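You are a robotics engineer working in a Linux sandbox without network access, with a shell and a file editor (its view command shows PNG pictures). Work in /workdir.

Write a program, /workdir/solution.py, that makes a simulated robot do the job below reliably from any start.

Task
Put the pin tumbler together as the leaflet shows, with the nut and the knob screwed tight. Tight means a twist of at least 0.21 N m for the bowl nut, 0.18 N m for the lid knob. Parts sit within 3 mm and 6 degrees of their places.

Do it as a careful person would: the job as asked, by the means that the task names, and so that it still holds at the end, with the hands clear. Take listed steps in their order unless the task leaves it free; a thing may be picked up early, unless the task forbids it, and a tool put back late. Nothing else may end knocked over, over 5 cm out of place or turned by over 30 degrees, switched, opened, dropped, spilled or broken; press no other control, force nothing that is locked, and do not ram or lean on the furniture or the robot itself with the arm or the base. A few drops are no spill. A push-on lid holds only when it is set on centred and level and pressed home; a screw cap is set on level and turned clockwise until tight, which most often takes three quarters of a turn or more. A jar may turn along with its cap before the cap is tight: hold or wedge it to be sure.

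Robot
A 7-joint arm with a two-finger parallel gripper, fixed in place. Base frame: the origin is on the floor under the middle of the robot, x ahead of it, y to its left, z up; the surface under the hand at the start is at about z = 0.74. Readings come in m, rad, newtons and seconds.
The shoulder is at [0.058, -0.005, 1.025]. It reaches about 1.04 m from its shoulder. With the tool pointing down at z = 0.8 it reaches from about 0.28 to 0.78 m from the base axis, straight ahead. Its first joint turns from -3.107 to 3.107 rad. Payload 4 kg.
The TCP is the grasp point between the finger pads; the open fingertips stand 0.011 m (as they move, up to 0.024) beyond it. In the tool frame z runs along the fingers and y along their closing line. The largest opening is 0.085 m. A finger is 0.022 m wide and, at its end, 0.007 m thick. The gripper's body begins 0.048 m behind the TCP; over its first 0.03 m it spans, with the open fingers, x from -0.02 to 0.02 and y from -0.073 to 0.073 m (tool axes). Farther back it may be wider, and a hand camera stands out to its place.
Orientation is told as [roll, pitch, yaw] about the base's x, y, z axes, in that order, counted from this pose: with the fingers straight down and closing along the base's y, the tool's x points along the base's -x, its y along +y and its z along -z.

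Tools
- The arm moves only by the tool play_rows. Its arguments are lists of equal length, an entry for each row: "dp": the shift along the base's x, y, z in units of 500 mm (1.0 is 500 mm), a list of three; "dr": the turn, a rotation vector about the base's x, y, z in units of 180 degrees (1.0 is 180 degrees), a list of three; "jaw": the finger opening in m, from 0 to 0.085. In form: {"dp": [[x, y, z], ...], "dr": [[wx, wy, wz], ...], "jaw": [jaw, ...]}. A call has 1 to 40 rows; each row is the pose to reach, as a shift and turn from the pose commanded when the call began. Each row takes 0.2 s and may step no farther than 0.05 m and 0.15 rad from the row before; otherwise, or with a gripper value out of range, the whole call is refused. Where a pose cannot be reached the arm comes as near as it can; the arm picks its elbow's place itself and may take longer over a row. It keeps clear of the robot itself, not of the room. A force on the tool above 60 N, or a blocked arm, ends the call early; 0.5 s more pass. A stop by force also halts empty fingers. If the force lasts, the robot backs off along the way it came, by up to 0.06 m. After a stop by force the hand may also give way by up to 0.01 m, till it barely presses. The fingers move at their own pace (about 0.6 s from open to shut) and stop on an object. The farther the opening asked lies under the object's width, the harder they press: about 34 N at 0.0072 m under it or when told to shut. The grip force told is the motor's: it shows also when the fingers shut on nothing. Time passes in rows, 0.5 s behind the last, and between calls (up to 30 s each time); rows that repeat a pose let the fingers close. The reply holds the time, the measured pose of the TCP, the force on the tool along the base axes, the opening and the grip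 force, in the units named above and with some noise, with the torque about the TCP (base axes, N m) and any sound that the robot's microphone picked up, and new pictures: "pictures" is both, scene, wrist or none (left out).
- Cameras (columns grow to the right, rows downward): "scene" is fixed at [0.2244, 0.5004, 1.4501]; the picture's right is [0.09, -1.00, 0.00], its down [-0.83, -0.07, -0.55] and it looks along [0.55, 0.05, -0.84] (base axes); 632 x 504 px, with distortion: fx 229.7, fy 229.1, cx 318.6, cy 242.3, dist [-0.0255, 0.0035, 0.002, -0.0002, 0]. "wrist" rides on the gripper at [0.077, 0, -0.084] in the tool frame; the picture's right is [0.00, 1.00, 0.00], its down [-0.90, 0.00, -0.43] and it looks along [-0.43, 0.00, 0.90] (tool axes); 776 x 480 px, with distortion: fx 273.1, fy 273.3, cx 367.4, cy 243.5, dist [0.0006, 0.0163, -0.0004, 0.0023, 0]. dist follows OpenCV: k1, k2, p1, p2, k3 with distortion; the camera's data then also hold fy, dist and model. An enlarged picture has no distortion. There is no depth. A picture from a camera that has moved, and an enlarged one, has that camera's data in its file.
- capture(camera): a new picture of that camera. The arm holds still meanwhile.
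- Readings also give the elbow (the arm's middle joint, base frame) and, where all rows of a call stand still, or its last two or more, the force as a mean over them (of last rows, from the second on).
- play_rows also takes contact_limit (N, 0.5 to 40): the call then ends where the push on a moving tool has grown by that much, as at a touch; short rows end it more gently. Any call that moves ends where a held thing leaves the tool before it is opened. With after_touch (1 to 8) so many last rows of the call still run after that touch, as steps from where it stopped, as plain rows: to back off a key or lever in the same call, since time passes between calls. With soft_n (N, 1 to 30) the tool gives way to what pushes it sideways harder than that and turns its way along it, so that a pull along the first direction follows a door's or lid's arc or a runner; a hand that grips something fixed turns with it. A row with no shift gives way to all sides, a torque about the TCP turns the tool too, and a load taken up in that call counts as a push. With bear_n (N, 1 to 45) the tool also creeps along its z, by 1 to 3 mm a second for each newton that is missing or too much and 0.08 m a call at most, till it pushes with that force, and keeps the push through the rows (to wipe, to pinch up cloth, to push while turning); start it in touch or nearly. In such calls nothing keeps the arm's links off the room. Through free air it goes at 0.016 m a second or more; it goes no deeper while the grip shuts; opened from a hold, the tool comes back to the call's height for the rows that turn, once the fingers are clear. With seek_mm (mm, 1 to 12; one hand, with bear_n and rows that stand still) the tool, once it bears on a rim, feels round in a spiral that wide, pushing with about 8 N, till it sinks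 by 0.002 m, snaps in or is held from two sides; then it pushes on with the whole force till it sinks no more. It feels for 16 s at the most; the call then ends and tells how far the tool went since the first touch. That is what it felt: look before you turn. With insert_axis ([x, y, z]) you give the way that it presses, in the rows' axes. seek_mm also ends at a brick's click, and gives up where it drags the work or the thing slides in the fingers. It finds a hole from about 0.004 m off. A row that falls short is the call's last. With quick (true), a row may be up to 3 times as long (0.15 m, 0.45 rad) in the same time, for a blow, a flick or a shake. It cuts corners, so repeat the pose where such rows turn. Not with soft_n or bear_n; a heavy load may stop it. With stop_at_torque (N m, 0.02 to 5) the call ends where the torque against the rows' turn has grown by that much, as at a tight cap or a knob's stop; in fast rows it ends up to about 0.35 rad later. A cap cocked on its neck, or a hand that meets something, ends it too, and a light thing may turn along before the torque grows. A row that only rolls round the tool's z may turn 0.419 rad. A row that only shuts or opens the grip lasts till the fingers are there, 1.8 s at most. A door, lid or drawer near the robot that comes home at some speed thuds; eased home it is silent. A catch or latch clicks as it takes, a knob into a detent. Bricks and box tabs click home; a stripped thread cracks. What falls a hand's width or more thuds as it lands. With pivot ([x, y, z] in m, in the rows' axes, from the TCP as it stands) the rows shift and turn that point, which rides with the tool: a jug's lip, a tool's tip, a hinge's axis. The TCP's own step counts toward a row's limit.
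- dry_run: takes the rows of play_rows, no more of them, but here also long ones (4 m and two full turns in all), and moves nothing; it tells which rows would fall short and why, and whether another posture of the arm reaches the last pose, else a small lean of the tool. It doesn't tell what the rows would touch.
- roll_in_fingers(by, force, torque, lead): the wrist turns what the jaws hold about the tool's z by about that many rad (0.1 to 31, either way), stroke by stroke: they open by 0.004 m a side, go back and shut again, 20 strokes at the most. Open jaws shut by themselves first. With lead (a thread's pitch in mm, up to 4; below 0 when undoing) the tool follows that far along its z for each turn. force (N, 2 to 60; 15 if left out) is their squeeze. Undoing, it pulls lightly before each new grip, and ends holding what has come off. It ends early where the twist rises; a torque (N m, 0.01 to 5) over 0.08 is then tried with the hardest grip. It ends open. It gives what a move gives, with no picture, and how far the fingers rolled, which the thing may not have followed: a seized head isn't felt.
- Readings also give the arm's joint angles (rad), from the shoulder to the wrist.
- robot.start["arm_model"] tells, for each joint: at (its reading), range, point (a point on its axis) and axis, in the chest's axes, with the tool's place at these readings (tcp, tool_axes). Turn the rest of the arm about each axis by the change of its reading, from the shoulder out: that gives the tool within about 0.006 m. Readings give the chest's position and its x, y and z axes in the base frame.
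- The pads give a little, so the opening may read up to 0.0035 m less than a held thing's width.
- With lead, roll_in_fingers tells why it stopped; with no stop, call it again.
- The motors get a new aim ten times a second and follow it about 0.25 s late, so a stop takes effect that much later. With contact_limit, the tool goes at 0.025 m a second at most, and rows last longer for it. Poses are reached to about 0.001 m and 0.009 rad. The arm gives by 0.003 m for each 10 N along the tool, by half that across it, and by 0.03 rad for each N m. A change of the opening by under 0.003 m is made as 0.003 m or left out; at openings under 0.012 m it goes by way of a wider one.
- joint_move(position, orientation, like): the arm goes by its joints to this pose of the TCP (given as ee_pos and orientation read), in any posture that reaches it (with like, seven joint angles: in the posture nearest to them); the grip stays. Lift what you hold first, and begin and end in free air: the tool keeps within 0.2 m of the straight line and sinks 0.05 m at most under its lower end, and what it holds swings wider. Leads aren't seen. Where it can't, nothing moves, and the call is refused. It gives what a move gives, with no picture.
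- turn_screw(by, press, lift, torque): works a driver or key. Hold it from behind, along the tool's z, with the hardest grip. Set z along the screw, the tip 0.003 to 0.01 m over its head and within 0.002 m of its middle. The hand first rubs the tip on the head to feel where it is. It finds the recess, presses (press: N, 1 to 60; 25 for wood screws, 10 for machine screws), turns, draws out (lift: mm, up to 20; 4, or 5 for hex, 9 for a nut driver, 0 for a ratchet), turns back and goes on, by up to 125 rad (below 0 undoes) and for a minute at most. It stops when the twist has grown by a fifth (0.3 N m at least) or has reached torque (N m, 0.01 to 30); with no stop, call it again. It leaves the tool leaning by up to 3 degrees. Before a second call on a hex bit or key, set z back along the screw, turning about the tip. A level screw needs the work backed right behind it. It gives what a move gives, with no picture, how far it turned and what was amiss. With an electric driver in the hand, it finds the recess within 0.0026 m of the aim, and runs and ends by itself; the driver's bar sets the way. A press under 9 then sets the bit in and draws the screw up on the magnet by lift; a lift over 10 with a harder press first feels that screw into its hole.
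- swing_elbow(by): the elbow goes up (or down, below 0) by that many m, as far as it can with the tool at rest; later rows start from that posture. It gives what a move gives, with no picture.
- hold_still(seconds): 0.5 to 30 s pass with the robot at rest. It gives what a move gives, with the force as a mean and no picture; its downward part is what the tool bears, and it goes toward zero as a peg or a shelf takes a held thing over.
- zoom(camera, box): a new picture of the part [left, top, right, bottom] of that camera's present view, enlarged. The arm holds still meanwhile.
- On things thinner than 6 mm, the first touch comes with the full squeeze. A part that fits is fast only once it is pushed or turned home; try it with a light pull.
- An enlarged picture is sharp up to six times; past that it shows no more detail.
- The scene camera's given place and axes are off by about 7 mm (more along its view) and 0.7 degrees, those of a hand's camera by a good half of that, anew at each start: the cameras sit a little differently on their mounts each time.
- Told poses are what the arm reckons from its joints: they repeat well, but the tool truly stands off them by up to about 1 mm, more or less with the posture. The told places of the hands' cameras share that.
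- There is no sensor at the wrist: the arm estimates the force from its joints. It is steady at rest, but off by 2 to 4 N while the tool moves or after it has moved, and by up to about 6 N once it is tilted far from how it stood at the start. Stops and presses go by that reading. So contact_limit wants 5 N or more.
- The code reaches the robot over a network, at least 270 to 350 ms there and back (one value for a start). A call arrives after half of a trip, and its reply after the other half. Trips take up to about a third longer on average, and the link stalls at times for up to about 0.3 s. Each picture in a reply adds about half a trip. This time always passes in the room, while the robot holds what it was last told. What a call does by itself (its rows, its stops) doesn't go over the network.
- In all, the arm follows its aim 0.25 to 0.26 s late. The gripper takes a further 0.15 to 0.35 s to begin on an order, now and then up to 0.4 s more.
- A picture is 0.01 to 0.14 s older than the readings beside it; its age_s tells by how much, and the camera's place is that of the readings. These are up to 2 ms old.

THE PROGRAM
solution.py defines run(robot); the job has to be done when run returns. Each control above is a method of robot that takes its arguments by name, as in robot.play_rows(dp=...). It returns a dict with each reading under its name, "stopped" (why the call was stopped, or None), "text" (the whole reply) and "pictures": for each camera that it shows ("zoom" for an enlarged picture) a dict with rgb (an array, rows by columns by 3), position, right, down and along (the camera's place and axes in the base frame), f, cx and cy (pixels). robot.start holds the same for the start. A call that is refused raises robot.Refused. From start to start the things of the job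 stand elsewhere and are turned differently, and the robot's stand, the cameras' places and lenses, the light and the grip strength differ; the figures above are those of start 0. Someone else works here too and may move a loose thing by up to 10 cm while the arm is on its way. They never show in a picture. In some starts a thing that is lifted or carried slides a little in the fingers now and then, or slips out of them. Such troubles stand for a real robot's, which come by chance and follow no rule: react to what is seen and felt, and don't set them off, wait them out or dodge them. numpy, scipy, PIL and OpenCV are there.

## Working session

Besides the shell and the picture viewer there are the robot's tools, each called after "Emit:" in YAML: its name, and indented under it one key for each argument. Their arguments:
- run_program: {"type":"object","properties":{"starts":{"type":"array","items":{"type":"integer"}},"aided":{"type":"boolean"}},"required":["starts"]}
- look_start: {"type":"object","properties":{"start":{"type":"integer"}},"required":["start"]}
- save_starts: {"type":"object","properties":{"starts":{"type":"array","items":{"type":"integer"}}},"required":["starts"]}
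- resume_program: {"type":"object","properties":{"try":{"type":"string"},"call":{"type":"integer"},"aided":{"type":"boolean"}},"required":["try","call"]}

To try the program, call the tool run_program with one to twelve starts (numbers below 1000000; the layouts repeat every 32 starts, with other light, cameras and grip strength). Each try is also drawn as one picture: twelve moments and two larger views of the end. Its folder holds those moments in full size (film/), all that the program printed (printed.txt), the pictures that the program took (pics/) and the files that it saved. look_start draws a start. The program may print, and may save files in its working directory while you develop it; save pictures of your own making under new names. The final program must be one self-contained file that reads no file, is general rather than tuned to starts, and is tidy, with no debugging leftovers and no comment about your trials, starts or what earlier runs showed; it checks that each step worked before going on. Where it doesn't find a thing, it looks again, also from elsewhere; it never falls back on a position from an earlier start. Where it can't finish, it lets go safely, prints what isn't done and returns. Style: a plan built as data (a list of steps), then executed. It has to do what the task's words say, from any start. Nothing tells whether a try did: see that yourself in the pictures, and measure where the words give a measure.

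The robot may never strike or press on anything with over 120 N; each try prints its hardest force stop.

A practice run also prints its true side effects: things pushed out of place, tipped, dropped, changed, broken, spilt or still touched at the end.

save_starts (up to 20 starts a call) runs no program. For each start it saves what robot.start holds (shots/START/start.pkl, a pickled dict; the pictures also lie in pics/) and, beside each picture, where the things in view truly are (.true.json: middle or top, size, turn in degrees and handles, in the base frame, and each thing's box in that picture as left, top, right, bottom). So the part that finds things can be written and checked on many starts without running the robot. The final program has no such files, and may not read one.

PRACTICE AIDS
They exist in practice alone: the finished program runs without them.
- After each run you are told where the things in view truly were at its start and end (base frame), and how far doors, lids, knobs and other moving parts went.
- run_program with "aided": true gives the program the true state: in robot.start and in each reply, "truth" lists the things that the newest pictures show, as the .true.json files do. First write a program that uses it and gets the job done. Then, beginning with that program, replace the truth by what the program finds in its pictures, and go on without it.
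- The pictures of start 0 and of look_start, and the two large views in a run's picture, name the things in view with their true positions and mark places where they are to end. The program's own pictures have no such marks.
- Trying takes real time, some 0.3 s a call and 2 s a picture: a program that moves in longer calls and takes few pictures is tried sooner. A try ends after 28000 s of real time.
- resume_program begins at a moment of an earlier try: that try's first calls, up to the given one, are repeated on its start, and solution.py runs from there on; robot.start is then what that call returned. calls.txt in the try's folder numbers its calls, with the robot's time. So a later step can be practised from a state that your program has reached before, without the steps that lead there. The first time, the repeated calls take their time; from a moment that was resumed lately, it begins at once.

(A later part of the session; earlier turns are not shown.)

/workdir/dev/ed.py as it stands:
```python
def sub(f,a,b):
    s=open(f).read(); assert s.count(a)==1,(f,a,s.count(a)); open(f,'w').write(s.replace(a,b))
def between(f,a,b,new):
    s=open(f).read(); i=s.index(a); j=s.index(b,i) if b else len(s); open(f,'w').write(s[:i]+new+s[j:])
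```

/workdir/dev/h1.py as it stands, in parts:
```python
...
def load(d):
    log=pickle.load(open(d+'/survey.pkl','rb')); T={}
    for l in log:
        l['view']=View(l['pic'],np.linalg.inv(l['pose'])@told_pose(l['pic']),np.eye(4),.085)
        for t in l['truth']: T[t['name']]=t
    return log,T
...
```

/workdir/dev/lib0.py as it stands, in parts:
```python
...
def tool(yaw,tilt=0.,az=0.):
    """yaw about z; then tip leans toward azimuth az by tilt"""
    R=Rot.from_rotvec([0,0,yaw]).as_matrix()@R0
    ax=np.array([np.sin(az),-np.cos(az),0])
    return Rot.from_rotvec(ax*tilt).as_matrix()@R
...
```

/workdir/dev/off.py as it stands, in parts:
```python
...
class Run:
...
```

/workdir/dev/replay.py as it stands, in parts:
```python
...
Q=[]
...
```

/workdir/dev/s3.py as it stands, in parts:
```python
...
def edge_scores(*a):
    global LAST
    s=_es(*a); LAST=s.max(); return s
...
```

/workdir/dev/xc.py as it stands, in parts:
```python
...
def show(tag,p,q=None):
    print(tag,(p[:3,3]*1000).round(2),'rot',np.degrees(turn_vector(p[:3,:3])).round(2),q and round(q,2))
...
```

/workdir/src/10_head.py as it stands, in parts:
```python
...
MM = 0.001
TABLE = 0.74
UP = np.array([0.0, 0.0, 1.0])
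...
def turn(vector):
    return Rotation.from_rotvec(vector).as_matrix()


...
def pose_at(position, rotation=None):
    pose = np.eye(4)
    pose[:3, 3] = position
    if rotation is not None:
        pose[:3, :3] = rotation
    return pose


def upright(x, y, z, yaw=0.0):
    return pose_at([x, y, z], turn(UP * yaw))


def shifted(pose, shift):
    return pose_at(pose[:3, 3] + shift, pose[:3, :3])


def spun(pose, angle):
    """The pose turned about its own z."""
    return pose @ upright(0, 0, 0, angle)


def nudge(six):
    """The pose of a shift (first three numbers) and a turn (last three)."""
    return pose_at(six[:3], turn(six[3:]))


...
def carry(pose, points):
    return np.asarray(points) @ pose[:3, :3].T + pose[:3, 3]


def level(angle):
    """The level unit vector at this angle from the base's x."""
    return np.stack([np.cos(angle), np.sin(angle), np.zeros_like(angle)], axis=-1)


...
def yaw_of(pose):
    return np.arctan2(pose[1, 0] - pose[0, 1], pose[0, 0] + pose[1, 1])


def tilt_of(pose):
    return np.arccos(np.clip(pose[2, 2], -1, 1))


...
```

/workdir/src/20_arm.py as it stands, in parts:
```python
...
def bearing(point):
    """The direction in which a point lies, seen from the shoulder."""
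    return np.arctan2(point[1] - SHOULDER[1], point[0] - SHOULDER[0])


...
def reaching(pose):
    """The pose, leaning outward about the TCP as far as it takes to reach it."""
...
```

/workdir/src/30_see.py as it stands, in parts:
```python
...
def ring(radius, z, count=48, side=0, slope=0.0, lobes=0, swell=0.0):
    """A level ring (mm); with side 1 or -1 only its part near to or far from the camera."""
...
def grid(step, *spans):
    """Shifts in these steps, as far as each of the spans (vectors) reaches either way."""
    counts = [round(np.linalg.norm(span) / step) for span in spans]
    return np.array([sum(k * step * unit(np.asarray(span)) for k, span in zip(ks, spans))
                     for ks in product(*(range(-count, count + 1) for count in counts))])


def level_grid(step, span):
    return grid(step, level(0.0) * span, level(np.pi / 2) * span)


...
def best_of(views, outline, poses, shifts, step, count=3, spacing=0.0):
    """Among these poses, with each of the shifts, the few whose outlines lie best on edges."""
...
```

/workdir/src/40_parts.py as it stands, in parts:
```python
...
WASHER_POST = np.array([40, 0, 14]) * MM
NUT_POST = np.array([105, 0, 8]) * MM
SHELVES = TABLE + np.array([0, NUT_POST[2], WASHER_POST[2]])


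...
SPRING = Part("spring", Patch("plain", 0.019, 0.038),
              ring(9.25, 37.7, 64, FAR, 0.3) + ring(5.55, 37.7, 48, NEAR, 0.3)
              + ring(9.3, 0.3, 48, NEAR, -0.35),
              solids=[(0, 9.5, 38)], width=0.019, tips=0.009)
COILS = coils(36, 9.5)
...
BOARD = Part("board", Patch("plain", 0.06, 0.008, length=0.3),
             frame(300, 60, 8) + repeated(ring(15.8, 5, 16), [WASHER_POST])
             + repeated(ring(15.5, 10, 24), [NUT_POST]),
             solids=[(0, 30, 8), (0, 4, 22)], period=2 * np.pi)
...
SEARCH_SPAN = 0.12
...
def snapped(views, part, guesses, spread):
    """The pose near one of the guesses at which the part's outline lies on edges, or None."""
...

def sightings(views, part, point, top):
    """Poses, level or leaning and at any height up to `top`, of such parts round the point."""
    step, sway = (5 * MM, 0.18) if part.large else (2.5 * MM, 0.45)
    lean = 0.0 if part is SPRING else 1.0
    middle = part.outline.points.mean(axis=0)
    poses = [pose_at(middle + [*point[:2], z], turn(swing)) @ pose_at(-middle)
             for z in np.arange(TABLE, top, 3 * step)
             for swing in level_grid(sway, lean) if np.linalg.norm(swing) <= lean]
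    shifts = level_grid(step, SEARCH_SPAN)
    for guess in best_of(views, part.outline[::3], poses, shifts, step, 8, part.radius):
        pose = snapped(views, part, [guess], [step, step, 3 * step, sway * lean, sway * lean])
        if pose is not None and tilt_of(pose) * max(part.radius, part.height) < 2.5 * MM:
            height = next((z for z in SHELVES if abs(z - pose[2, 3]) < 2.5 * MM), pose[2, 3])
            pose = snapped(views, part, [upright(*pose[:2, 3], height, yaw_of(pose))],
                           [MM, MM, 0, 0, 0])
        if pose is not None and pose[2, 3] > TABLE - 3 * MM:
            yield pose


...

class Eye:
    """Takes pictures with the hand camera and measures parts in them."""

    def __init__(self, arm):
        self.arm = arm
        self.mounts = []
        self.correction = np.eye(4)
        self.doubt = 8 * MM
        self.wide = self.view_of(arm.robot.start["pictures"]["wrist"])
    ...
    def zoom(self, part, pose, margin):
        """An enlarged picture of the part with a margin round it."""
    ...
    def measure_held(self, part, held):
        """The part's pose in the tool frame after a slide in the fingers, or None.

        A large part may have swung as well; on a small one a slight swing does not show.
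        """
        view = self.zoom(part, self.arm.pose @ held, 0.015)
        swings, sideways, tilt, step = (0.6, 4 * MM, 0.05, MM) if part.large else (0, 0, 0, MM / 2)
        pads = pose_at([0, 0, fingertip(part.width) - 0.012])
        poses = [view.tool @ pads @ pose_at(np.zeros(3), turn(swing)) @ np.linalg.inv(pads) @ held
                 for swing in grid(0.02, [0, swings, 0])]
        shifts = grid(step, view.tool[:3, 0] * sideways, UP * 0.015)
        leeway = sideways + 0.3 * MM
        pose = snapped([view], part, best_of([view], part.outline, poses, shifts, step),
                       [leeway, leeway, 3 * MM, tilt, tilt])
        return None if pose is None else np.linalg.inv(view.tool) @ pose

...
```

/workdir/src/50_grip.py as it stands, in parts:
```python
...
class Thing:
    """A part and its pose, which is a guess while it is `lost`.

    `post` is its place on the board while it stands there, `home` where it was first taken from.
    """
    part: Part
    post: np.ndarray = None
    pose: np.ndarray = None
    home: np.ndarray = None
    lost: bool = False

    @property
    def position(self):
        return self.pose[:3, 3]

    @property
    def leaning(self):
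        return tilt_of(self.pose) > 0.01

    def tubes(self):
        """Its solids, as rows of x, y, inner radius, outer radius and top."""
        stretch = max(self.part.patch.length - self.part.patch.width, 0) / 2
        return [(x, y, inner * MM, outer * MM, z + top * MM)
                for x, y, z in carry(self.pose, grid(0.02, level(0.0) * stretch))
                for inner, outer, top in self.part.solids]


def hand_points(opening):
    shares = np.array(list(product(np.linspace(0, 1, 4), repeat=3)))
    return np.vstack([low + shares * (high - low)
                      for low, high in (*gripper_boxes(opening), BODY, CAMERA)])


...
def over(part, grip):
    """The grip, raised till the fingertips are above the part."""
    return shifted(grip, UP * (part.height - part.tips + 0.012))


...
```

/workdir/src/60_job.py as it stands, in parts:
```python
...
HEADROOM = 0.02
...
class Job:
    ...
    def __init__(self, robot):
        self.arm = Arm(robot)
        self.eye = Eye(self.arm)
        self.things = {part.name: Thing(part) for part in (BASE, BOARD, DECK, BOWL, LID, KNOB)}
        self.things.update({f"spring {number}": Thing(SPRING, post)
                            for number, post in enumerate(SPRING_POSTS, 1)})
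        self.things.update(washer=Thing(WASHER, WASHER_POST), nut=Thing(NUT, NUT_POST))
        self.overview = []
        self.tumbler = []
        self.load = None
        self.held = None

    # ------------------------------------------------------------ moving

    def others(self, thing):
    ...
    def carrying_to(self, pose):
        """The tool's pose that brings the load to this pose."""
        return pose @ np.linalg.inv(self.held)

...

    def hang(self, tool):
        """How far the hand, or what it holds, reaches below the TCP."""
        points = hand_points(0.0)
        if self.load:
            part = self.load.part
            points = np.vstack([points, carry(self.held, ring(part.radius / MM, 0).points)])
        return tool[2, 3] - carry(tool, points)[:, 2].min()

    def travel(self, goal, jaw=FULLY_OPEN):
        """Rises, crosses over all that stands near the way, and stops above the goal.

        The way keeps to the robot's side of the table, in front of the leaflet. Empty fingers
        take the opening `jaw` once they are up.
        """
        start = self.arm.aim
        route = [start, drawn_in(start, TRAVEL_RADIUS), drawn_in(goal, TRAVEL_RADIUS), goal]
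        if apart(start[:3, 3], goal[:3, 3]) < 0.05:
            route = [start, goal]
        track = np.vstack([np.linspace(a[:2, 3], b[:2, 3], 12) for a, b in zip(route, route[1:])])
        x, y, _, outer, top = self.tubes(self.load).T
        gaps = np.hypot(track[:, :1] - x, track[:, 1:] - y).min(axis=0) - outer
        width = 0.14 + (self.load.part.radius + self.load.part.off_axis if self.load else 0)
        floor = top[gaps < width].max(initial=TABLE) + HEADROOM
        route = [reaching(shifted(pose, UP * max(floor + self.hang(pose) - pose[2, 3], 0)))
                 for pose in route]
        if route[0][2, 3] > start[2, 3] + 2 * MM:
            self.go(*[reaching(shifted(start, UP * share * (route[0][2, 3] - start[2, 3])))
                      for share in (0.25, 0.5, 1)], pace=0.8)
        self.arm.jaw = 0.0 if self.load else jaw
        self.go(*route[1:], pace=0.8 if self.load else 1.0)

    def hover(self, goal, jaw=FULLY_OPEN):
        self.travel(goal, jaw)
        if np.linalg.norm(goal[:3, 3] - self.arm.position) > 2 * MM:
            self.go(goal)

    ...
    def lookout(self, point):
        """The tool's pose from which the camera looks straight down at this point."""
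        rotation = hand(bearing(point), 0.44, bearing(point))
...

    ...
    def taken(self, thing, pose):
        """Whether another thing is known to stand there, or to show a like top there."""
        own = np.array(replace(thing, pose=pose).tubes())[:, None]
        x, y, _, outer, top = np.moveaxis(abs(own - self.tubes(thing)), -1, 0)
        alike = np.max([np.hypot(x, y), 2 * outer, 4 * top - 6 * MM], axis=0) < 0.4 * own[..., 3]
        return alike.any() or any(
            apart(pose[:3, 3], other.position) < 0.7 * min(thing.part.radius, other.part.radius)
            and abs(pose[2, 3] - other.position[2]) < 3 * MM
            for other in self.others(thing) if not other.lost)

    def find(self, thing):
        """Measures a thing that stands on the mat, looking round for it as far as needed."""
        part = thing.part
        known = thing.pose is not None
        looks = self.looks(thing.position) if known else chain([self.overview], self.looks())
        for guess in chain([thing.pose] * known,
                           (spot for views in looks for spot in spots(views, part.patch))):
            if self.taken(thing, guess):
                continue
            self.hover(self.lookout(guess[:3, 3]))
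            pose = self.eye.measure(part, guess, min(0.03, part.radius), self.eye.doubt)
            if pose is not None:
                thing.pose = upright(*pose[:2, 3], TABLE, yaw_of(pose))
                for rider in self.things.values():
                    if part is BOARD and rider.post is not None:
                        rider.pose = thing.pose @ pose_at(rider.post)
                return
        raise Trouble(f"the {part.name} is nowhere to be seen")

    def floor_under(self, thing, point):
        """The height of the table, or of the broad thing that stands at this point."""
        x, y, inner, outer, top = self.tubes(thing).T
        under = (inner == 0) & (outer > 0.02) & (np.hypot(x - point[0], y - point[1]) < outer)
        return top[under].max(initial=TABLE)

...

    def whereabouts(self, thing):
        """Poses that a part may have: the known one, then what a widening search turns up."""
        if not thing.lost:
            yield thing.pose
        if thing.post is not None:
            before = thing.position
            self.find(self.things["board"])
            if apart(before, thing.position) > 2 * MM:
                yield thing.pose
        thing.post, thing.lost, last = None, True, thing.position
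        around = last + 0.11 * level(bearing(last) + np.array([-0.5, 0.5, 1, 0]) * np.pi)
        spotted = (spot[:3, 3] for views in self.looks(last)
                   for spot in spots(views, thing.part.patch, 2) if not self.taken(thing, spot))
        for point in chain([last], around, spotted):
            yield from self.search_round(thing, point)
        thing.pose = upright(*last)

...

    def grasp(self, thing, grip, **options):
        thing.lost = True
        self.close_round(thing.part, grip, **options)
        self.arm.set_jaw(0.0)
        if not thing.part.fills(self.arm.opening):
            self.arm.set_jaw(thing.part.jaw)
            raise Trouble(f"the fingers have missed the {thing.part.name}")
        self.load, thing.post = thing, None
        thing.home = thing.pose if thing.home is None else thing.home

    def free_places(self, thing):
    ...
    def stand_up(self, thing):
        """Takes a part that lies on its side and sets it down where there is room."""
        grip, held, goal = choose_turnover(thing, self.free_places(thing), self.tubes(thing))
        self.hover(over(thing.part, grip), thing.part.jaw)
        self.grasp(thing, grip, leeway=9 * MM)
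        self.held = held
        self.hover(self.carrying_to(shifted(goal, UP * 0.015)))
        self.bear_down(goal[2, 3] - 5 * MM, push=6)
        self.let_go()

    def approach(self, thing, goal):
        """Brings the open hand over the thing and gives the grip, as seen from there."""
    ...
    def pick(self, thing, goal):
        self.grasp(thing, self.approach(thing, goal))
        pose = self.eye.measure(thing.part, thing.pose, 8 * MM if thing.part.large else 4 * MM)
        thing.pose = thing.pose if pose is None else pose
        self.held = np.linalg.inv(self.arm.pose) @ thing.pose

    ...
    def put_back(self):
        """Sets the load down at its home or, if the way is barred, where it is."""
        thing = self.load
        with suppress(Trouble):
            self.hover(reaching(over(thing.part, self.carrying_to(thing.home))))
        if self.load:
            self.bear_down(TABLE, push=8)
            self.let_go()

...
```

```bash
cd /workdir; python3 - <<'E'
exec(open('dev/ed.py').read())
P='src/40_parts.py'; J='src/60_job.py'; G='src/50_grip.py'
sub(P,'SHELVES = TABLE + np.array([0, NUT_POST[2], WASHER_POST[2]])\n','')
sub(P,'''    @property
    def jaw(self):''','''    @property
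    def overlap(self):
        """How far the fingers reach down along it, and so how far it can slide in them."""
        return self.height - self.tips

    @property
    def jaw(self):''')
between(P,'def sightings(','class Eye:','''def sightings(views, part, point, floors, top):
    """Poses of such parts round the point: level on a floor, or leaning anywhere up to `top`."""
    step, sway = (5 * MM, 0.18) if part.large else (2.5 * MM, 0.45)
    middle = part.outline.points.mean(axis=0)
    poses = [pose_at(middle + [*point[:2], z], turn(swing)) @ pose_at(-middle)
             for z in np.arange(TABLE, top, 3 * step)
             for swing in level_grid(sway, 1.0) if np.linalg.norm(swing) <= 1.0]
    shifts = level_grid(step, SEARCH_SPAN)
    for guess in best_of(views, part.outline[::3], poses, shifts, step, 8, part.radius):
        pose = snapped(views, part, [guess], [step, step, 3 * step, sway, sway])
        if pose is not None and tilt_of(pose) * part.radius < 2.5 * MM:
            height = next((z for z in floors if abs(z - pose[2, 3]) < 2.5 * MM), pose[2, 3])
            pose = snapped(views, part, [upright(*pose[:2, 3], height, yaw_of(pose))],
                           [MM, MM, 0, 0, 0])
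        if pose is not None and pose[2, 3] > TABLE - 3 * MM:
            yield pose


def standing_springs(views, point, floor):
    """Poses of the springs that stand at this height round the point."""
    shifts = level_grid(2 * MM, SEARCH_SPAN)
    for guess in best_of(views, SPRING.outline[::2], [upright(*point[:2], floor)], shifts, 2 * MM,
                         count=8, spacing=SPRING.radius):
        pose = snapped(views, SPRING, [guess], [2 * MM, 2 * MM, 0, 0, 0])
        if pose is not None:
            yield pose


def toppled_springs(views, point, floors):
    """The pose of a spring that lies on its side near the point, if its stripes show."""
    poses = [upright(*point[:2], z, yaw) for z in floors for yaw in np.arange(0, np.pi, 0.2)]
    pose = best_of(views, COILS[::2], poses, level_grid(2 * MM, SEARCH_SPAN), MM)[0]
    poses = [spun(pose, yaw) for yaw in np.linspace(-0.3, 0.3, 11)]
    shifts = grid(MM, pose[:3, 0] * 0.012, pose[:3, 1] * 0.005, UP * 0.005)
    pose = best_of(views, COILS, poses, shifts, MM)[0]
    if edge_scores(views, COILS, [pose], np.zeros((1, 3)), MM).max() > 0.3:
        yield pose @ nudge([-SPRING.height / 2, 0, SPRING.radius, 0, np.pi / 2, 0])


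''')
sub(P,'''        view = self.zoom(part, self.arm.pose @ held, 0.015)
''','''        slide = max(part.overlap, 0.015)
        view = self.zoom(part, self.arm.pose @ held, 0.015)
''')
sub(P,'shifts = grid(step, view.tool[:3, 0] * sideways, UP * 0.015)','shifts = grid(step, view.tool[:3, 0] * sideways, UP * slide)')
sub(G,'return shifted(grip, UP * (part.height - part.tips + 0.012))','return shifted(grip, UP * (part.overlap + 0.012))')
sub(G,'`home` where it was first taken from.','`home` where it stood at first.')
between(J,'    def hang(','    def travel(','''    def hang(self, tool):
        """How much room the hand needs below the TCP, with what it holds sliding in it."""
        lowest = carry(tool, hand_points(0.0))[:, 2].min() - HEADROOM
        if self.load:
            part = self.load.part
            underside = carry(tool @ self.held, ring(part.radius / MM, 0).points)[:, 2].min()
            lowest = min(lowest, underside - max(HEADROOM, part.overlap + 3 * MM))
        return tool[2, 3] - lowest

''')
sub(J,'floor = top[gaps < width].max(initial=TABLE) + HEADROOM','floor = top[gaps < width].max(initial=TABLE)')
sub(J,'''            and abs(pose[2, 3] - other.position[2]) < 3 * MM
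''','''            and (other.part is thing.part or abs(pose[2, 3] - other.position[2]) < 3 * MM)
''')
sub(J,'''                thing.pose = upright(*pose[:2, 3], TABLE, yaw_of(pose))
                for rider in self.things.values():
                    if part is BOARD and rider.post is not None:
                        rider.pose = thing.pose @ pose_at(rider.post)
''','''                thing.pose = thing.home = upright(*pose[:2, 3], TABLE, yaw_of(pose))
                for rider in self.things.values():
                    if part is BOARD and rider.post is not None:
                        rider.pose = rider.home = thing.pose @ pose_at(rider.post)
''')
between(J,'    def floor_under(','    def whereabouts(','''    def floors(self, thing, point, within=0.0):
        """The heights of the table and of the broad things at this point, from the lowest up."""
        x, y, inner, outer, top = self.tubes(thing).T
        there = np.hypot(x - point[0], y - point[1]) < outer + within
        return np.unique([TABLE, *top[there & (inner == 0) & (outer > 0.02)].round(4)])

    def search_round(self, thing, point):
        """Looks at a point from two sides, and gives the poses near it that the thing may have."""
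        part, ahead = thing.part, level(bearing(point))
        views = []
        for side in (-0.1, 0.1):
            self.hover(self.lookout(point - 0.05 * ahead + side * np.cross(UP, ahead)))
            views.append(self.eye.zoom(part, upright(*point[:2], TABLE), SEARCH_SPAN))
        floors = self.floors(thing, point, SEARCH_SPAN)
        if part is not SPRING:
            x, y, _, outer, top = self.tubes(thing).T
            near = np.hypot(x - point[0], y - point[1]) < SEARCH_SPAN + outer
            top = max(top[near].max(initial=TABLE) + 0.01, TABLE + part.radius)
            yield from sightings(views, part, point, floors, top)
            return
        for floor in floors:
            yield from (pose for pose in standing_springs(views, point, floor)
                        if self.floors(thing, pose[:3, 3])[-1] == floor)
        for pose in toppled_springs(views, point, floors):
            middle = carry(pose, UP * part.height / 2)
            yield shifted(pose, UP * (self.floors(thing, middle)[-1] + part.radius - middle[2]))

''')
sub(J,'''            yield from self.search_round(thing, point)
''','''            yield from (pose for pose in self.search_round(thing, point)
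                        if not self.taken(thing, pose))
''')
sub(J,'''    def grasp(self, thing, grip, **options):
        thing.lost = True
''','''    def grasp(self, thing, grip, refuge, **options):
        """Takes the thing; `refuge` is a pose at which it can be set down after trouble."""
        thing.lost = True
''')
sub(J,'''        self.load, thing.post = thing, None
        thing.home = thing.pose if thing.home is None else thing.home
''','''        self.load, self.refuge, thing.post = thing, refuge, None
''')
sub(J,'self.grasp(thing, grip, leeway=9 * MM)','self.grasp(thing, grip, goal, leeway=9 * MM)')
sub(J,'self.grasp(thing, self.approach(thing, goal))','self.grasp(thing, self.approach(thing, goal), thing.home)')
sub(J,'''        self.held = None

''','''        self.held = None
        self.refuge = None

''')
sub(J,'''"""Sets the load down at its home or, if the way is barred, where it is."""
        thing = self.load
        with suppress(Trouble):
            self.hover(reaching(over(thing.part, self.carrying_to(thing.home))))''','''"""Sets the load down at its refuge or, if the way is barred, where it is."""
        with suppress(Trouble):
            self.hover(reaching(over(self.load.part, self.carrying_to(self.refuge))))''')
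E
grep -n "floor_under\|SHELVES" src/*.py; cat dev/s3.py
```

```text
exec(open('dev/replay.py').read())
import sys
TH=0
_es=edge_scores
def edge_scores(*a):
    global LAST
    s=_es(*a); LAST=s.max(); return s
for d in sys.argv[1:]:
    r=Run(d)
    for l in r.log:
        m=re.search(r'SEARCH #(\d+) (.*?) at \[([^\]]*)\].*(TRUE.*) cpu',l)
        if not m or m.group(2)!='spring': continue
        n=int(m.group(1)); part=PARTS[m.group(2)]; pt=np.array([float(x) for x in m.group(3).split()])/1000
        views=[r.view(n-1),r.view(n)]; print(d,n,part.name,m.group(4)); t=time.time()
        for p in sightings(views,part,pt,.82): print('     ',fmt(p),'q %.2f'%Q[-1])
        for p in toppled_springs(views,pt,.81): print('      lying',carry(p,UP*.019)*1000,'dir %.0f'%np.degrees(np.arctan2(p[1,2],p[0,2])),'score %.2f'%LAST,'%.0f s'%(time.time()-t))
```

```bash
cd /workdir; cat dev/replay.py; cat > dev/s7.py <<'E'
exec(open('dev/replay.py').read())
import sys
_es=edge_scores
def edge_scores(*a):
    global LAST
    s=_es(*a); LAST=s.max(); return s
for d in sys.argv[1:]:
    r=Run(d)
    for i,l in enumerate(r.log):
        m=re.search(r'SEARCH #(\d+) spring at \[([^\]]*)\]',l)
        if not m: continue
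        nxt=[x for x in r.log[i:] if 'SIGHT' in x][:1]
        n=int(m.group(1)); pt=np.array([float(x) for x in m.group(2).split()])/1000
        views=[r.view(n-1),r.view(n)]; t=time.time(); out=[]
        floors=[.74,.748,.792]
        for f in floors:
            for p in standing_springs(views,pt,f): out.append('%d,%d,%d q%.2f'%(*(p[:3,3]*1000).round(),Q[-1]))
        ly=list(toppled_springs(views,pt,floors))
        for p in ly: out.append('LY %s %.0f'%((carry(p,UP*.019)*1000).round(),np.degrees(np.arctan2(p[1,2],p[0,2]))))
        print(d[-2:],n,' | '.join(out),'sc %.2f'%LAST,'%.0fs'%(time.time()-t),nxt[0][nxt[0].find('TRUE'):] if nxt else '')
E
(python3 dev/s7.py runs/020_start0 runs/020_start6 runs/019_start4 > /tmp/a.txt &  python3 dev/s7.py runs/020_start10 runs/020_start13 runs/020_start7 > /tmp/b.txt; wait); cat /tmp/a.txt /tmp/b.txt
```

```text
exec(open('dev/off.py').read())
PARTS={p.name:p for p in (BASE,SPRING,DECK,BOWL,WASHER,NUT,LID,KNOB,BOARD)}
Q=[]
_fit=fit
def fit(*a,**k):
    r=_fit(*a,**k)
    if len(a)<5: Q.append(r[1])
    return r
class FakeArm: pass
def eye_for(v):
    e=Eye.__new__(Eye); e.arm=FakeArm(); e.arm.pose=v.tool; e.zoom=lambda *a:v; return e
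def cases(d):
    r=Run(d); op=.085; last=None; step=''
    for l in r.log:
        m=re.search(r' op ([\d.-]+)',l)
        if m: op=float(m.group(1))/1000
        if 'STEP' in l: step=l.split('STEP ')[1]
        m=re.search(r' (measure|held) #(\d+) (.*?) q ([\d.]+) (None|\[[^\]]*\] yaw [-\d]+).*TRUE \[([^\]]*)\] foot (\d+) yaw ([-\d]+) tilt (\d+)',l)
        if not m or step.split()[0] in('find','calibrate'): continue
        kind,n,name,q,res,txy,foot,yaw,tilt=m.groups()
        true=np.array([*map(float,txy.split()),float(foot)])/1000
        got=None if res=='None' else upright(*(np.array([float(x) for x in res[1:].split(']')[0].split()])/1000),np.radians(float(res.split('yaw')[1])))
        yield r,kind,int(n),PARTS[name],float(q),got,true,op,step,float(tilt)
t0 18 531,174,740 q0.64 | 530,179,748 q0.69 | 500,206,748 q0.67 | LY [518. 247. 745.] 84 sc 0.41 13s TRUE [529 179] foot 748 yaw -43 tilt 0
t0 22 531,179,740 q0.77 | 501,207,740 q0.74 | 529,178,748 q0.76 | 500,206,748 q0.72 | LY [431. 277. 746.] 172 sc 0.40 13s TRUE [500 206] foot 748 yaw -43 tilt 0
t0 26 573,236,740 q0.64 | 500,204,740 q0.68 | 529,176,740 q0.74 | 559,152,740 q0.75 | 500,206,748 q0.69 | 530,179,748 q0.67 | 559,151,748 q0.68 | 575,234,748 q0.63 sc 0.28 13s TRUE [574 237] foot 740 yaw 49 tilt 180
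t0 39 510,254,740 q0.68 | 560,152,740 q0.73 | 559,151,748 q0.75 | 530,179,748 q0.72 | 508,255,748 q0.73 sc 0.26 13s TRUE [510 255] foot 740 yaw -24 tilt 0
t0 51 561,148,740 q0.63 | 559,151,748 q0.80 | LY [535. 251. 745.] 31 sc 0.37 13s TRUE [537 255] foot 736 yaw -60 tilt 90
t0 54 545,434,792 q0.75 | LY [410. 497. 747.] 3 sc 0.35 13s TRUE [414 498] foot 736 yaw -88 tilt 90
t0 57 700,110,740 q0.75 | 698,112,748 q0.67 sc 0.29 13s TRUE [700 111] foot 740 yaw -1 tilt 0
t0 69 LY [571. 219. 746.] 49 sc 0.31 13s TRUE [573 222] foot 738 yaw -44 tilt 90
t0 72 544,435,748 q0.64 | 485,374,792 q0.76 | LY [418. 421. 746.] 111 sc 0.41 12s TRUE [485 376] foot 790 yaw -17 tilt 0
t6 19 584,146,740 q0.79 | 556,175,740 q0.77 | 613,117,740 q0.80 | 555,174,748 q0.80 | 583,145,748 q0.82 | 611,117,748 q0.82 | LY [557. 301. 745.] 54 sc 0.34 13s TRUE [556 300] foot 737 yaw -36 tilt 90
t6 22 555,174,748 q0.71 | LY [462. 263. 747.] 19 sc 0.32 12s TRUE [583 145] foot 748 yaw -46 tilt 0
t6 26 766,181,740 q0.71 | 763,183,748 q0.66 | LY [708.  58. 744.] 39 sc 0.34 12s TRUE [766 180] foot 740 yaw -54 tilt 0
t6 38 LY [551. 252. 744.] 115 sc 0.47 11s TRUE [583 145] foot 748 yaw -46 tilt 0
t6 63 613,114,740 q0.68 | 611,117,748 q0.69 | LY [553. 248. 754.] 115 sc 0.41 12s TRUE [551 251] foot 736 yaw 23 tilt 90
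t6 66 612,117,740 q0.69 | 611,117,748 q0.75 | LY [555. 255. 747.] 92 sc 0.44 11s TRUE [611 117] foot 748 yaw -46 tilt 0
t6 90 LY [543. 263. 744.] 95 sc 0.40 12s TRUE [611 216] foot 736 yaw 54 tilt 90
t6 93 536,300,740 q0.83 | 534,301,748 q0.67 | LY [546. 251. 745.] 88 sc 0.44 12s TRUE [537 300] foot 740 yaw -171 tilt 0
t6 104  sc 0.29 13s TRUE [547 253] foot 737 yaw -3 tilt 90
t6 107 LY [589. 245. 744.] 76 sc 0.38 13s TRUE [589 244] foot 736 yaw -17 tilt 90
t6 110 766,181,740 q0.80 | 763,183,748 q0.69 | LY [713.  55. 752.] 39 sc 0.32 12s TRUE [765 181] foot 740 yaw 67 tilt 0
t4 18 550,97,740 q0.70 | 614,51,740 q0.70 | 583,72,740 q0.63 | 600,52,740 q0.61 | 580,75,748 q0.97 | 548,99,748 q1.00 | 611,50,748 q0.95 | LY [560. 154. 744.] 84 sc 0.38 12s TRUE [560 150] foot 738 yaw 169 tilt 103
t4 21  sc 0.28 13s TRUE [576 230] foot 738 yaw -51 tilt 90
t4 23 547,101,740 q0.74 | 611,51,740 q0.79 | 579,76,740 q0.79 | 580,75,748 q1.00 | 611,51,748 q0.99 | 548,100,748 q1.00 sc 0.28 12s TRUE [576 230] foot 738 yaw -51 tilt 90
t4 25  sc 0.26 12s TRUE [576 230] foot 738 yaw -51 tilt 90
t4 27 550,100,740 q0.73 | 582,75,740 q0.73 | 548,100,748 q0.99 | 580,75,748 q0.96 | LY [574. 228. 745.] 39 sc 0.31 13s TRUE [576 230] foot 738 yaw -51 tilt 90
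t4 30 548,100,740 q0.73 | 548,100,748 q1.00 | LY [575. 235. 744.] 30 sc 0.34 13s TRUE [577 238] foot 738 yaw -65 tilt 90
t4 33  sc 0.28 12s TRUE [577 229] foot 738 yaw -52 tilt 90
t4 35 611,51,740 q0.73 | 580,71,740 q0.60 | 548,96,740 q0.62 | 580,75,748 q0.85 | 548,100,748 q0.88 | 611,51,748 q0.87 sc 0.28 12s TRUE [577 229] foot 738 yaw -52 tilt 90
t4 37  sc 0.26 12s TRUE [577 229] foot 738 yaw -52 tilt 90
t4 39 550,100,740 q0.72 | 582,75,740 q0.72 | 548,100,748 q0.99 | 580,75,748 q0.96 | LY [580. 231. 744.] 39 sc 0.31 13s TRUE [577 229] foot 738 yaw -52 tilt 90
t4 42  sc 0.27 11s TRUE [573 227] foot 738 yaw -67 tilt 90
t4 44 579,76,740 q0.79 | 547,101,740 q0.76 | 612,51,740 q0.79 | 611,51,748 q0.98 | 548,100,748 q0.96 | 580,75,748 q0.97 sc 0.29 12s TRUE [573 227] foot 738 yaw -67 tilt 90
t4 46  sc 0.25 12s TRUE [573 227] foot 738 yaw -67 tilt 90
t4 48 582,75,740 q0.72 | 550,100,740 q0.73 | 580,75,748 q0.97 | 548,99,748 q0.99 | LY [573. 227. 745.] 23 sc 0.33 12s TRUE [573 227] foot 738 yaw -67 tilt 90
t4 51 572,227,740 q1.00 | 572,225,748 q0.66 sc 0.23 12s TRUE [572 227] foot 740 yaw -28 tilt 180
10 19 487,194,740 q0.68 | 505,140,740 q0.74 | 535,113,740 q0.71 | 534,112,748 q0.65 | 489,192,748 q0.63 | 504,139,748 q0.67 | 563,85,748 q0.64 sc 0.23 13s TRUE [488 192] foot 748 yaw -34 tilt 0
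10 31 535,113,740 q0.74 | 565,86,740 q0.74 | 534,112,748 q0.68 | 563,85,748 q0.65 sc 0.22 13s TRUE [503 162] foot 748 yaw -41 tilt 0
10 43 520,153,740 q0.69 | 564,86,740 q0.76 | 563,85,748 q0.68 | 519,155,748 q0.65 sc 0.22 13s TRUE [518 155] foot 748 yaw -24 tilt 0
10 45 566,84,740 q0.74 | 564,85,748 q0.69 sc 0.23 13s TRUE [518 155] foot 748 yaw -24 tilt 0
10 68 535,111,740 q0.66 | 563,88,740 q0.75 | 562,86,748 q0.66 | 533,113,748 q0.62 sc 0.23 13s TRUE [533 114] foot 748 yaw -67 tilt 0
10 80  sc 0.29 14s TRUE [566 176] foot 737 yaw -44 tilt 90
10 82  sc 0.24 13s TRUE [566 176] foot 737 yaw -44 tilt 90
10 84 450,339,792 q0.70 | 567,340,792 q0.63 | LY [568. 177. 744.] 53 sc 0.33 13s TRUE [566 176] foot 737 yaw -44 tilt 90
10 87 713,79,740 q0.62 | 712,77,748 q0.65 sc 0.29 12s TRUE [715  79] foot 740 yaw -4 tilt 0
10 89 714,79,740 q0.69 | 712,75,748 q0.61 sc 0.24 12s TRUE [715  79] foot 740 yaw -4 tilt 0
13 19 566,174,740 q0.69 | 596,146,740 q0.66 | 624,121,740 q0.73 | 564,176,748 q0.99 | 593,148,748 q0.99 | 622,121,748 q0.99 | LY [554. 245. 745.] 72 sc 0.32 11s TRUE [551 242] foot 738 yaw -22 tilt 108
13 22 565,176,740 q0.79 | 564,176,748 q0.98 | LY [505. 271. 744.] 0 sc 0.36 11s TRUE [592 149] foot 748 yaw -44 tilt 0
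13 26 567,173,740 q0.62 | 564,176,748 q0.97 | LY [552. 280. 747.] 8 sc 0.37 12s TRUE [552 281] foot 739 yaw -78 tilt 90
13 29 565,176,740 q0.80 | 564,176,748 q0.97 | LY [492. 271. 745.] 179 sc 0.38 12s TRUE [493 271] foot 738 yaw -93 tilt 90
13 32 496,274,740 q1.00 | 565,177,740 q0.73 | 564,176,748 q0.99 | 496,271,748 q0.60 sc 0.05 11s TRUE [495 273] foot 740 yaw 180 tilt 180
13 44 594,149,740 q0.80 | 625,117,740 q0.67 | 593,148,748 q1.00 | 622,121,748 q0.97 | LY [588. 237. 745.] 28 sc 0.35 12s TRUE [589 239] foot 736 yaw -62 tilt 90
13 47 LY [592. 269. 750.] 138 sc 0.42 11s TRUE [595 265] foot 736 yaw -129 tilt 90
13 50 594,268,740 q1.00 | 593,148,740 q0.72 | 593,148,748 q0.99 | 594,266,748 q0.66 sc 0.24 12s TRUE [593 268] foot 740 yaw 3 tilt 0
13 62 560,274,740 q0.98 | 558,275,748 q0.69 sc 0.23 12s TRUE [559 274] foot 740 yaw -10 tilt 0
13 74 LY [605. 273. 744.] 84 sc 0.39 12s TRUE [604 271] foot 736 yaw -10 tilt 90
13 77 594,267,740 q0.98 | 594,265,748 q0.63 sc 0.24 12s  
13 87 621,124,740 q0.70 | 620,121,748 q0.98 sc 0.30 11s TRUE [620 121] foot 748 yaw 35 tilt 180
t7 18 597,69,740 q0.74 | 596,69,748 q0.84 | 571,100,748 q0.99 sc 0.25 12s TRUE [579 198] foot 740 yaw -40 tilt 90
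t7 20 571,103,740 q0.65 | 598,66,740 q0.68 | 624,35,740 q0.62 | 596,69,748 q0.98 | 571,99,748 q0.99 | 621,38,748 q0.86 sc 0.29 12s TRUE [579 198] foot 740 yaw -40 tilt 90
t7 22 LY [578. 194. 744.] 57 sc 0.32 12s TRUE [579 198] foot 740 yaw -40 tilt 90
t7 25 LY [646. 213. 744.] 54 sc 0.31 12s TRUE [647 216] foot 737 yaw -42 tilt 90
t7 28 LY [803.  65. 744.] 47 sc 0.31 11s TRUE [801  62] foot 740 yaw -40 tilt 90
t7 31 494,189,740 q1.00 | 573,100,740 q0.70 | 599,69,740 q0.70 | 571,100,748 q0.92 | 596,69,748 q0.86 | 494,187,748 q0.63 sc 0.26 11s TRUE [494 189] foot 740 yaw -74 tilt 180
t7 43 596,69,748 q0.81 | LY [585. 150. 747.] 126 sc 0.44 11s TRUE [584 151] foot 738 yaw 35 tilt 90
t7 46 595,63,740 q0.63 | 594,67,748 q1.00 | 620,36,748 q0.99 | LY [626. 154. 745.] 148 sc 0.42 11s TRUE [625 154] foot 738 yaw 53 tilt 90
t7 49 801,65,740 q1.00 | 799,67,748 q0.65 | LY [709. -33. 744.] 28 sc 0.35 11s TRUE [800  65] foot 740 yaw 48 tilt 0
t7 61 620,37,748 q0.99 sc 0.27 12s TRUE [595 165] foot 737 yaw -50 tilt 90
t7 63 621,39,740 q0.66 | 620,37,748 q0.94 sc 0.28 12s TRUE [595 165] foot 737 yaw -50 tilt 90
t7 65  sc 0.00 11s TRUE [595 165] foot 737 yaw -50 tilt 90
t7 67  sc 0.28 12s TRUE [595 165] foot 737 yaw -50 tilt 90
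t7 69  sc 0.29 12s TRUE [595 165] foot 737 yaw -50 tilt 90
t7 72 LY [582. 151. 750.] 38 sc 0.31 12s TRUE [595 165] foot 737 yaw -50 tilt 90
t7 75 620,37,740 q0.78 | 620,36,748 q0.99 sc 0.27 12s TRUE [639 165] foot 738 yaw -36 tilt 90
t7 77 620,34,740 q0.68 | 620,36,748 q1.00 sc 0.29 12s TRUE [639 165] foot 738 yaw -36 tilt 90
t7 79 640,340,792 q0.71 | LY [635. 162. 750.] 57 sc 0.32 12s TRUE [639 165] foot 738 yaw -36 tilt 90
t7 82 801,65,740 q1.00 | 800,67,748 q0.62 | LY [707. -34. 744.] 31 sc 0.35 11s TRUE [800  65] foot 740 yaw 109 tilt 180
t7 94 611,91,740 q0.68 | 611,88,748 q0.97 sc 0.29 12s TRUE [610  88] foot 748 yaw -43 tilt 0
```

```bash
cd /workdir && ls && wc -l src/*.py && ls runs | tail -12 && cat src/10_head.py src/20_arm.py
```

```text
dev
pics
runs
shots
solution.py
src
src_v15
start0
  110 src/10_head.py
  163 src/20_arm.py
  248 src/30_see.py
   70 src/35_spot.py
  231 src/40_parts.py
  150 src/50_grip.py
  527 src/60_job.py
 1499 total
019_start6
019_start7
019_start8
019_start9
020_start0
020_start10
020_start13
020_start4
020_start6
020_start7
020_start8
020_start9
"""Puts the pin tumbler together: springs, deck, bowl, washer, nut, lid and knob.

The hand camera is calibrated on the tumbler's base. Every part is then located by fitting
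its outline to pictures: where it stands, how it sits in the fingers and how it came to rest.
Poses are 4 x 4 matrices; a part's origin is the middle of its underside, with z up.
"""
from contextlib import suppress
from dataclasses import dataclass, replace
from itertools import chain, combinations, product

import cv2
import numpy as np
from scipy.ndimage import map_coordinates
from scipy.spatial.transform import Rotation

MM = 0.001
TABLE = 0.74
UP = np.array([0.0, 0.0, 1.0])
FINGERS_DOWN = np.diag([-1.0, 1.0, -1.0])
FULLY_OPEN = 0.085


class Trouble(Exception):
    """Something did not work out, so that the step has to be tried again."""


class Slipped(Trouble):
    """What the fingers held is gone."""


# ---------------------------------------------------------------- poses

def turn(vector):
    return Rotation.from_rotvec(vector).as_matrix()


def turn_vector(matrix):
    return Rotation.from_matrix(matrix).as_rotvec()


def pose_at(position, rotation=None):
    pose = np.eye(4)
    pose[:3, 3] = position
    if rotation is not None:
        pose[:3, :3] = rotation
    return pose


def upright(x, y, z, yaw=0.0):
    return pose_at([x, y, z], turn(UP * yaw))


def shifted(pose, shift):
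    return pose_at(pose[:3, 3] + shift, pose[:3, :3])


def spun(pose, angle):
    """The pose turned about its own z."""
    return pose @ upright(0, 0, 0, angle)


def nudge(six):
    """The pose of a shift (first three numbers) and a turn (last three)."""
    return pose_at(six[:3], turn(six[3:]))


def step_between(start, goal):
    """The shift and the turn, along the base's axes, that lead from one pose to the other."""
    return goal[:3, 3] - start[:3, 3], turn_vector(goal[:3, :3] @ start[:3, :3].T)


def stepped(pose, shift, twist):
    return pose_at(pose[:3, 3] + shift, turn(twist) @ pose[:3, :3])


def carry(pose, points):
    return np.asarray(points) @ pose[:3, :3].T + pose[:3, 3]


def level(angle):
    """The level unit vector at this angle from the base's x."""
    return np.stack([np.cos(angle), np.sin(angle), np.zeros_like(angle)], axis=-1)


def wrap(angle, period=2 * np.pi):
    return (angle + period / 2) % period - period / 2


def yaw_of(pose):
    return np.arctan2(pose[1, 0] - pose[0, 1], pose[0, 0] + pose[1, 1])


def tilt_of(pose):
    return np.arccos(np.clip(pose[2, 2], -1, 1))


def swing_of(axis):
    """The shortest turn that leads from straight up to this axis."""
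    return unit(np.cross(UP, axis)) * np.arccos(np.clip(axis[2], -1, 1))


def apart(a, b):
    """The level distance between two points."""
    return np.hypot(a[0] - b[0], a[1] - b[1])


def unit(vectors):
    return vectors / np.maximum(np.linalg.norm(vectors, axis=-1, keepdims=True), 1e-12)


# ---------------------------------------------------------------- the arm

SHOULDER = np.array([0.06, 0.0, 1.025])
UPPER_ARM, FOREARM, WRIST_TO_TCP = 0.4208, 0.3143, 0.3095
FOLD, STRETCH = 0.33, 0.728
PALM = -0.048


def fingertip(opening):
    """How far the fingertips stand beyond the TCP at this opening."""
    return np.interp(opening, [0, 0.02, 0.035, 0.05, 0.065, 0.085],
                     np.array([24.2, 23.8, 22.6, 20.5, 17.3, 11.0]) * MM)


def bearing(point):
    """The direction in which a point lies, seen from the shoulder."""
    return np.arctan2(point[1] - SHOULDER[1], point[0] - SHOULDER[0])


def hand(heading, lean=0.0, toward=0.0):
    """The tool's rotation with its camera side at `heading` and its tip leaning `toward`."""
    return turn(level(toward - np.pi / 2) * lean) @ turn(UP * (heading + np.pi)) @ FINGERS_DOWN


def swing_and_heading(pose):
    """Splits the tool's rotation into a lean and a heading within the wrist's one turn."""
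    swing = swing_of(-pose[:3, 2])
    side = turn(-swing) @ pose[:3, 0]
    outward = bearing(pose[:3, 3])
    return swing, outward + wrap(np.arctan2(side[1], side[0]) - outward)


def wrist_twist(pose):
    return swing_and_heading(pose)[1] - bearing(pose[:3, 3])


def to_wrist(pose):
    """The vector from the shoulder to the wrist."""
    return pose[:3, 3] - WRIST_TO_TCP * pose[:3, 2] - SHOULDER


def in_reach(pose):
    return np.linalg.norm(to_wrist(pose)) <= STRETCH


def wrist_bend(pose):
    """The angle between forearm and tool with the elbow up. A straight wrist moves badly."""
    span = min(np.linalg.norm(to_wrist(pose)), STRETCH)
    droop = np.arccos((span ** 2 + FOREARM ** 2 - UPPER_ARM ** 2) / (2 * span * FOREARM))
    forearm = turn(unit(np.cross(UP, to_wrist(pose))) * droop) @ unit(to_wrist(pose))
    return np.arccos(np.clip(forearm @ pose[:3, 2], -1, 1))


def drawn_in(pose, radius):
    """The pose, shifted toward the robot till it is within this distance of the shoulder."""
    beyond = max(apart(pose[:3, 3], SHOULDER) - radius, 0)
    return shifted(pose, -level(bearing(pose[:3, 3])) * beyond)


def reaching(pose):
    """The pose, leaning outward about the TCP as far as it takes to reach it."""
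    for lean in np.arange(0, 0.6, 0.02):
        leaning = stepped(pose, 0, level(bearing(pose[:3, 3]) - np.pi / 2) * lean)
        if in_reach(leaning):
            break
    return leaning


class Arm:
    """Moves the tool. `pose` is what the readings tell, `aim` what the rows have asked for."""

    def __init__(self, robot):
        self.robot = robot
        self.jaw = FULLY_OPEN
        self.note(robot.start)

    def note(self, reply, aim=None):
        self.reply = reply
        rotation = Rotation.from_euler("xyz", reply["orientation"]).as_matrix() @ FINGERS_DOWN
        self.pose = pose_at(reply["ee_pos"], rotation)
        self.opening = reply["opening"]
        self.aim = self.pose
        if aim is not None and not reply["stopped"]:
            shift, twist = step_between(aim, self.pose)
            if np.linalg.norm(shift) < 2 * MM and np.linalg.norm(twist) < 0.02:
                self.aim = stepped(aim, 0.3 * shift, 0.3 * twist)
        return reply

    @property
    def position(self):
        return self.pose[:3, 3].copy()

    def play(self, shifts, turns=None, **options):
        """Plays rows given in metres and radians."""
        shifts = np.array(shifts, float)
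        turns = np.zeros_like(shifts) if turns is None else np.array(turns, float)
        reply = self.robot.play_rows(dp=(shifts / 0.5).tolist(), dr=(turns / np.pi).tolist(),
                                     jaw=[float(self.jaw)] * len(shifts), **options)
        return self.note(reply, stepped(self.aim, shifts[-1], turns[-1]))

    def follow(self, *goals, pace=1.0, **options):
        """Goes through these poses on straight lines, starting and ending gently."""
        keys = np.array([[*pose[:3, 3], *swing, heading] for pose in (self.aim, *goals)
                         for swing, heading in [swing_and_heading(pose)]])
        legs = np.diff(keys, axis=0)
        turning = np.linalg.norm(legs[:, 3:6], axis=1) + abs(legs[:, 6])
        effort = np.maximum(np.linalg.norm(legs[:, :3], axis=1) / 0.042, turning / 0.135) / pace
        marks = np.concatenate([[0], np.cumsum(effort + 1e-6)])
        count = int(np.ceil(marks[-1])) + (2 if marks[-1] > 0.3 else 0)
        speed = np.minimum(1, np.minimum(np.arange(count, 0, -1), np.arange(1, count + 1)) / 3)
        along = np.cumsum(speed) / speed.sum() * marks[-1]
        rows = np.array([np.interp(along, marks, column) for column in keys.T]).T
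        poses = [pose_at(row[:3], turn(row[3:6]) @ hand(row[6])) for row in rows]
        while poses:
            steps = [step_between(self.aim, pose) for pose in poses[:40]]
            wide = [i for i, (_, twist) in enumerate(steps) if np.linalg.norm(twist) > 2.9]
            steps = steps[:wide[0]] if wide else steps
            if self.play(*zip(*steps), **options)["stopped"]:
                break
            poses = poses[len(steps):]
        return self.reply

    def settle(self, goal, point=(0, 0, 0), within=0.5 * MM):
        """Trims away the level miss that the servos leave at a point riding with the tool."""
        for _ in range(3):
            miss = (carry(goal, point) - carry(self.pose, point)) * [1, 1, 0]
            if np.linalg.norm(miss) < within:
                return
            self.slide(0.7 * miss)

    def set_jaw(self, jaw):
        self.jaw = jaw
        return self.play([[0, 0, 0]] * 2)

    def slide(self, shift, step=0.01, **options):
        """Shifts the tool straight, without turning it."""
        shift = np.asarray(shift, float)
        count = int(np.clip(np.ceil(np.linalg.norm(shift) / step), 1, 40))
        return self.play(np.outer(np.arange(1, count + 1) / count, shift), **options)

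    def roll(self, by, torque, lead):
        """Turns what stands between the jaws; tells whether the twist has stopped that."""
        reply = self.note(self.robot.roll_in_fingers(by=float(by), force=20, torque=torque,
                                                     lead=float(np.copysign(lead, by))))
        return "rose to the torque" in reply["text"] or "turns too hard" in reply["text"]

    def unwind(self):
        """Rolls the tool till the last joint is in mid-range, and brings the elbow up."""
        angle = self.reply["joint angles"][6]
        shares = np.linspace(0, 1, int(abs(angle) / 0.25) + 2)[1:]
        self.play(np.zeros((len(shares), 3)), np.outer(shares * angle, self.aim[:3, 2]))
        if abs(self.reply["joint angles"][2]) > 0.7:
            self.note(self.robot.swing_elbow(by=0.2))

    def unfold(self, goal):
        """Goes by the joints into the elbow-up posture with the wrist in mid-range."""
        like = [bearing(goal[:3, 3]), 0.5, 0.0, 1.2, 0.0, 1.4, wrist_twist(goal)]
        angles = Rotation.from_matrix(goal[:3, :3] @ FINGERS_DOWN).as_euler("xyz")
        self.note(self.robot.joint_move(position=goal[:3, 3].tolist(),
                                        orientation=angles.tolist(),
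                                        like=[float(angle) for angle in like]))
```

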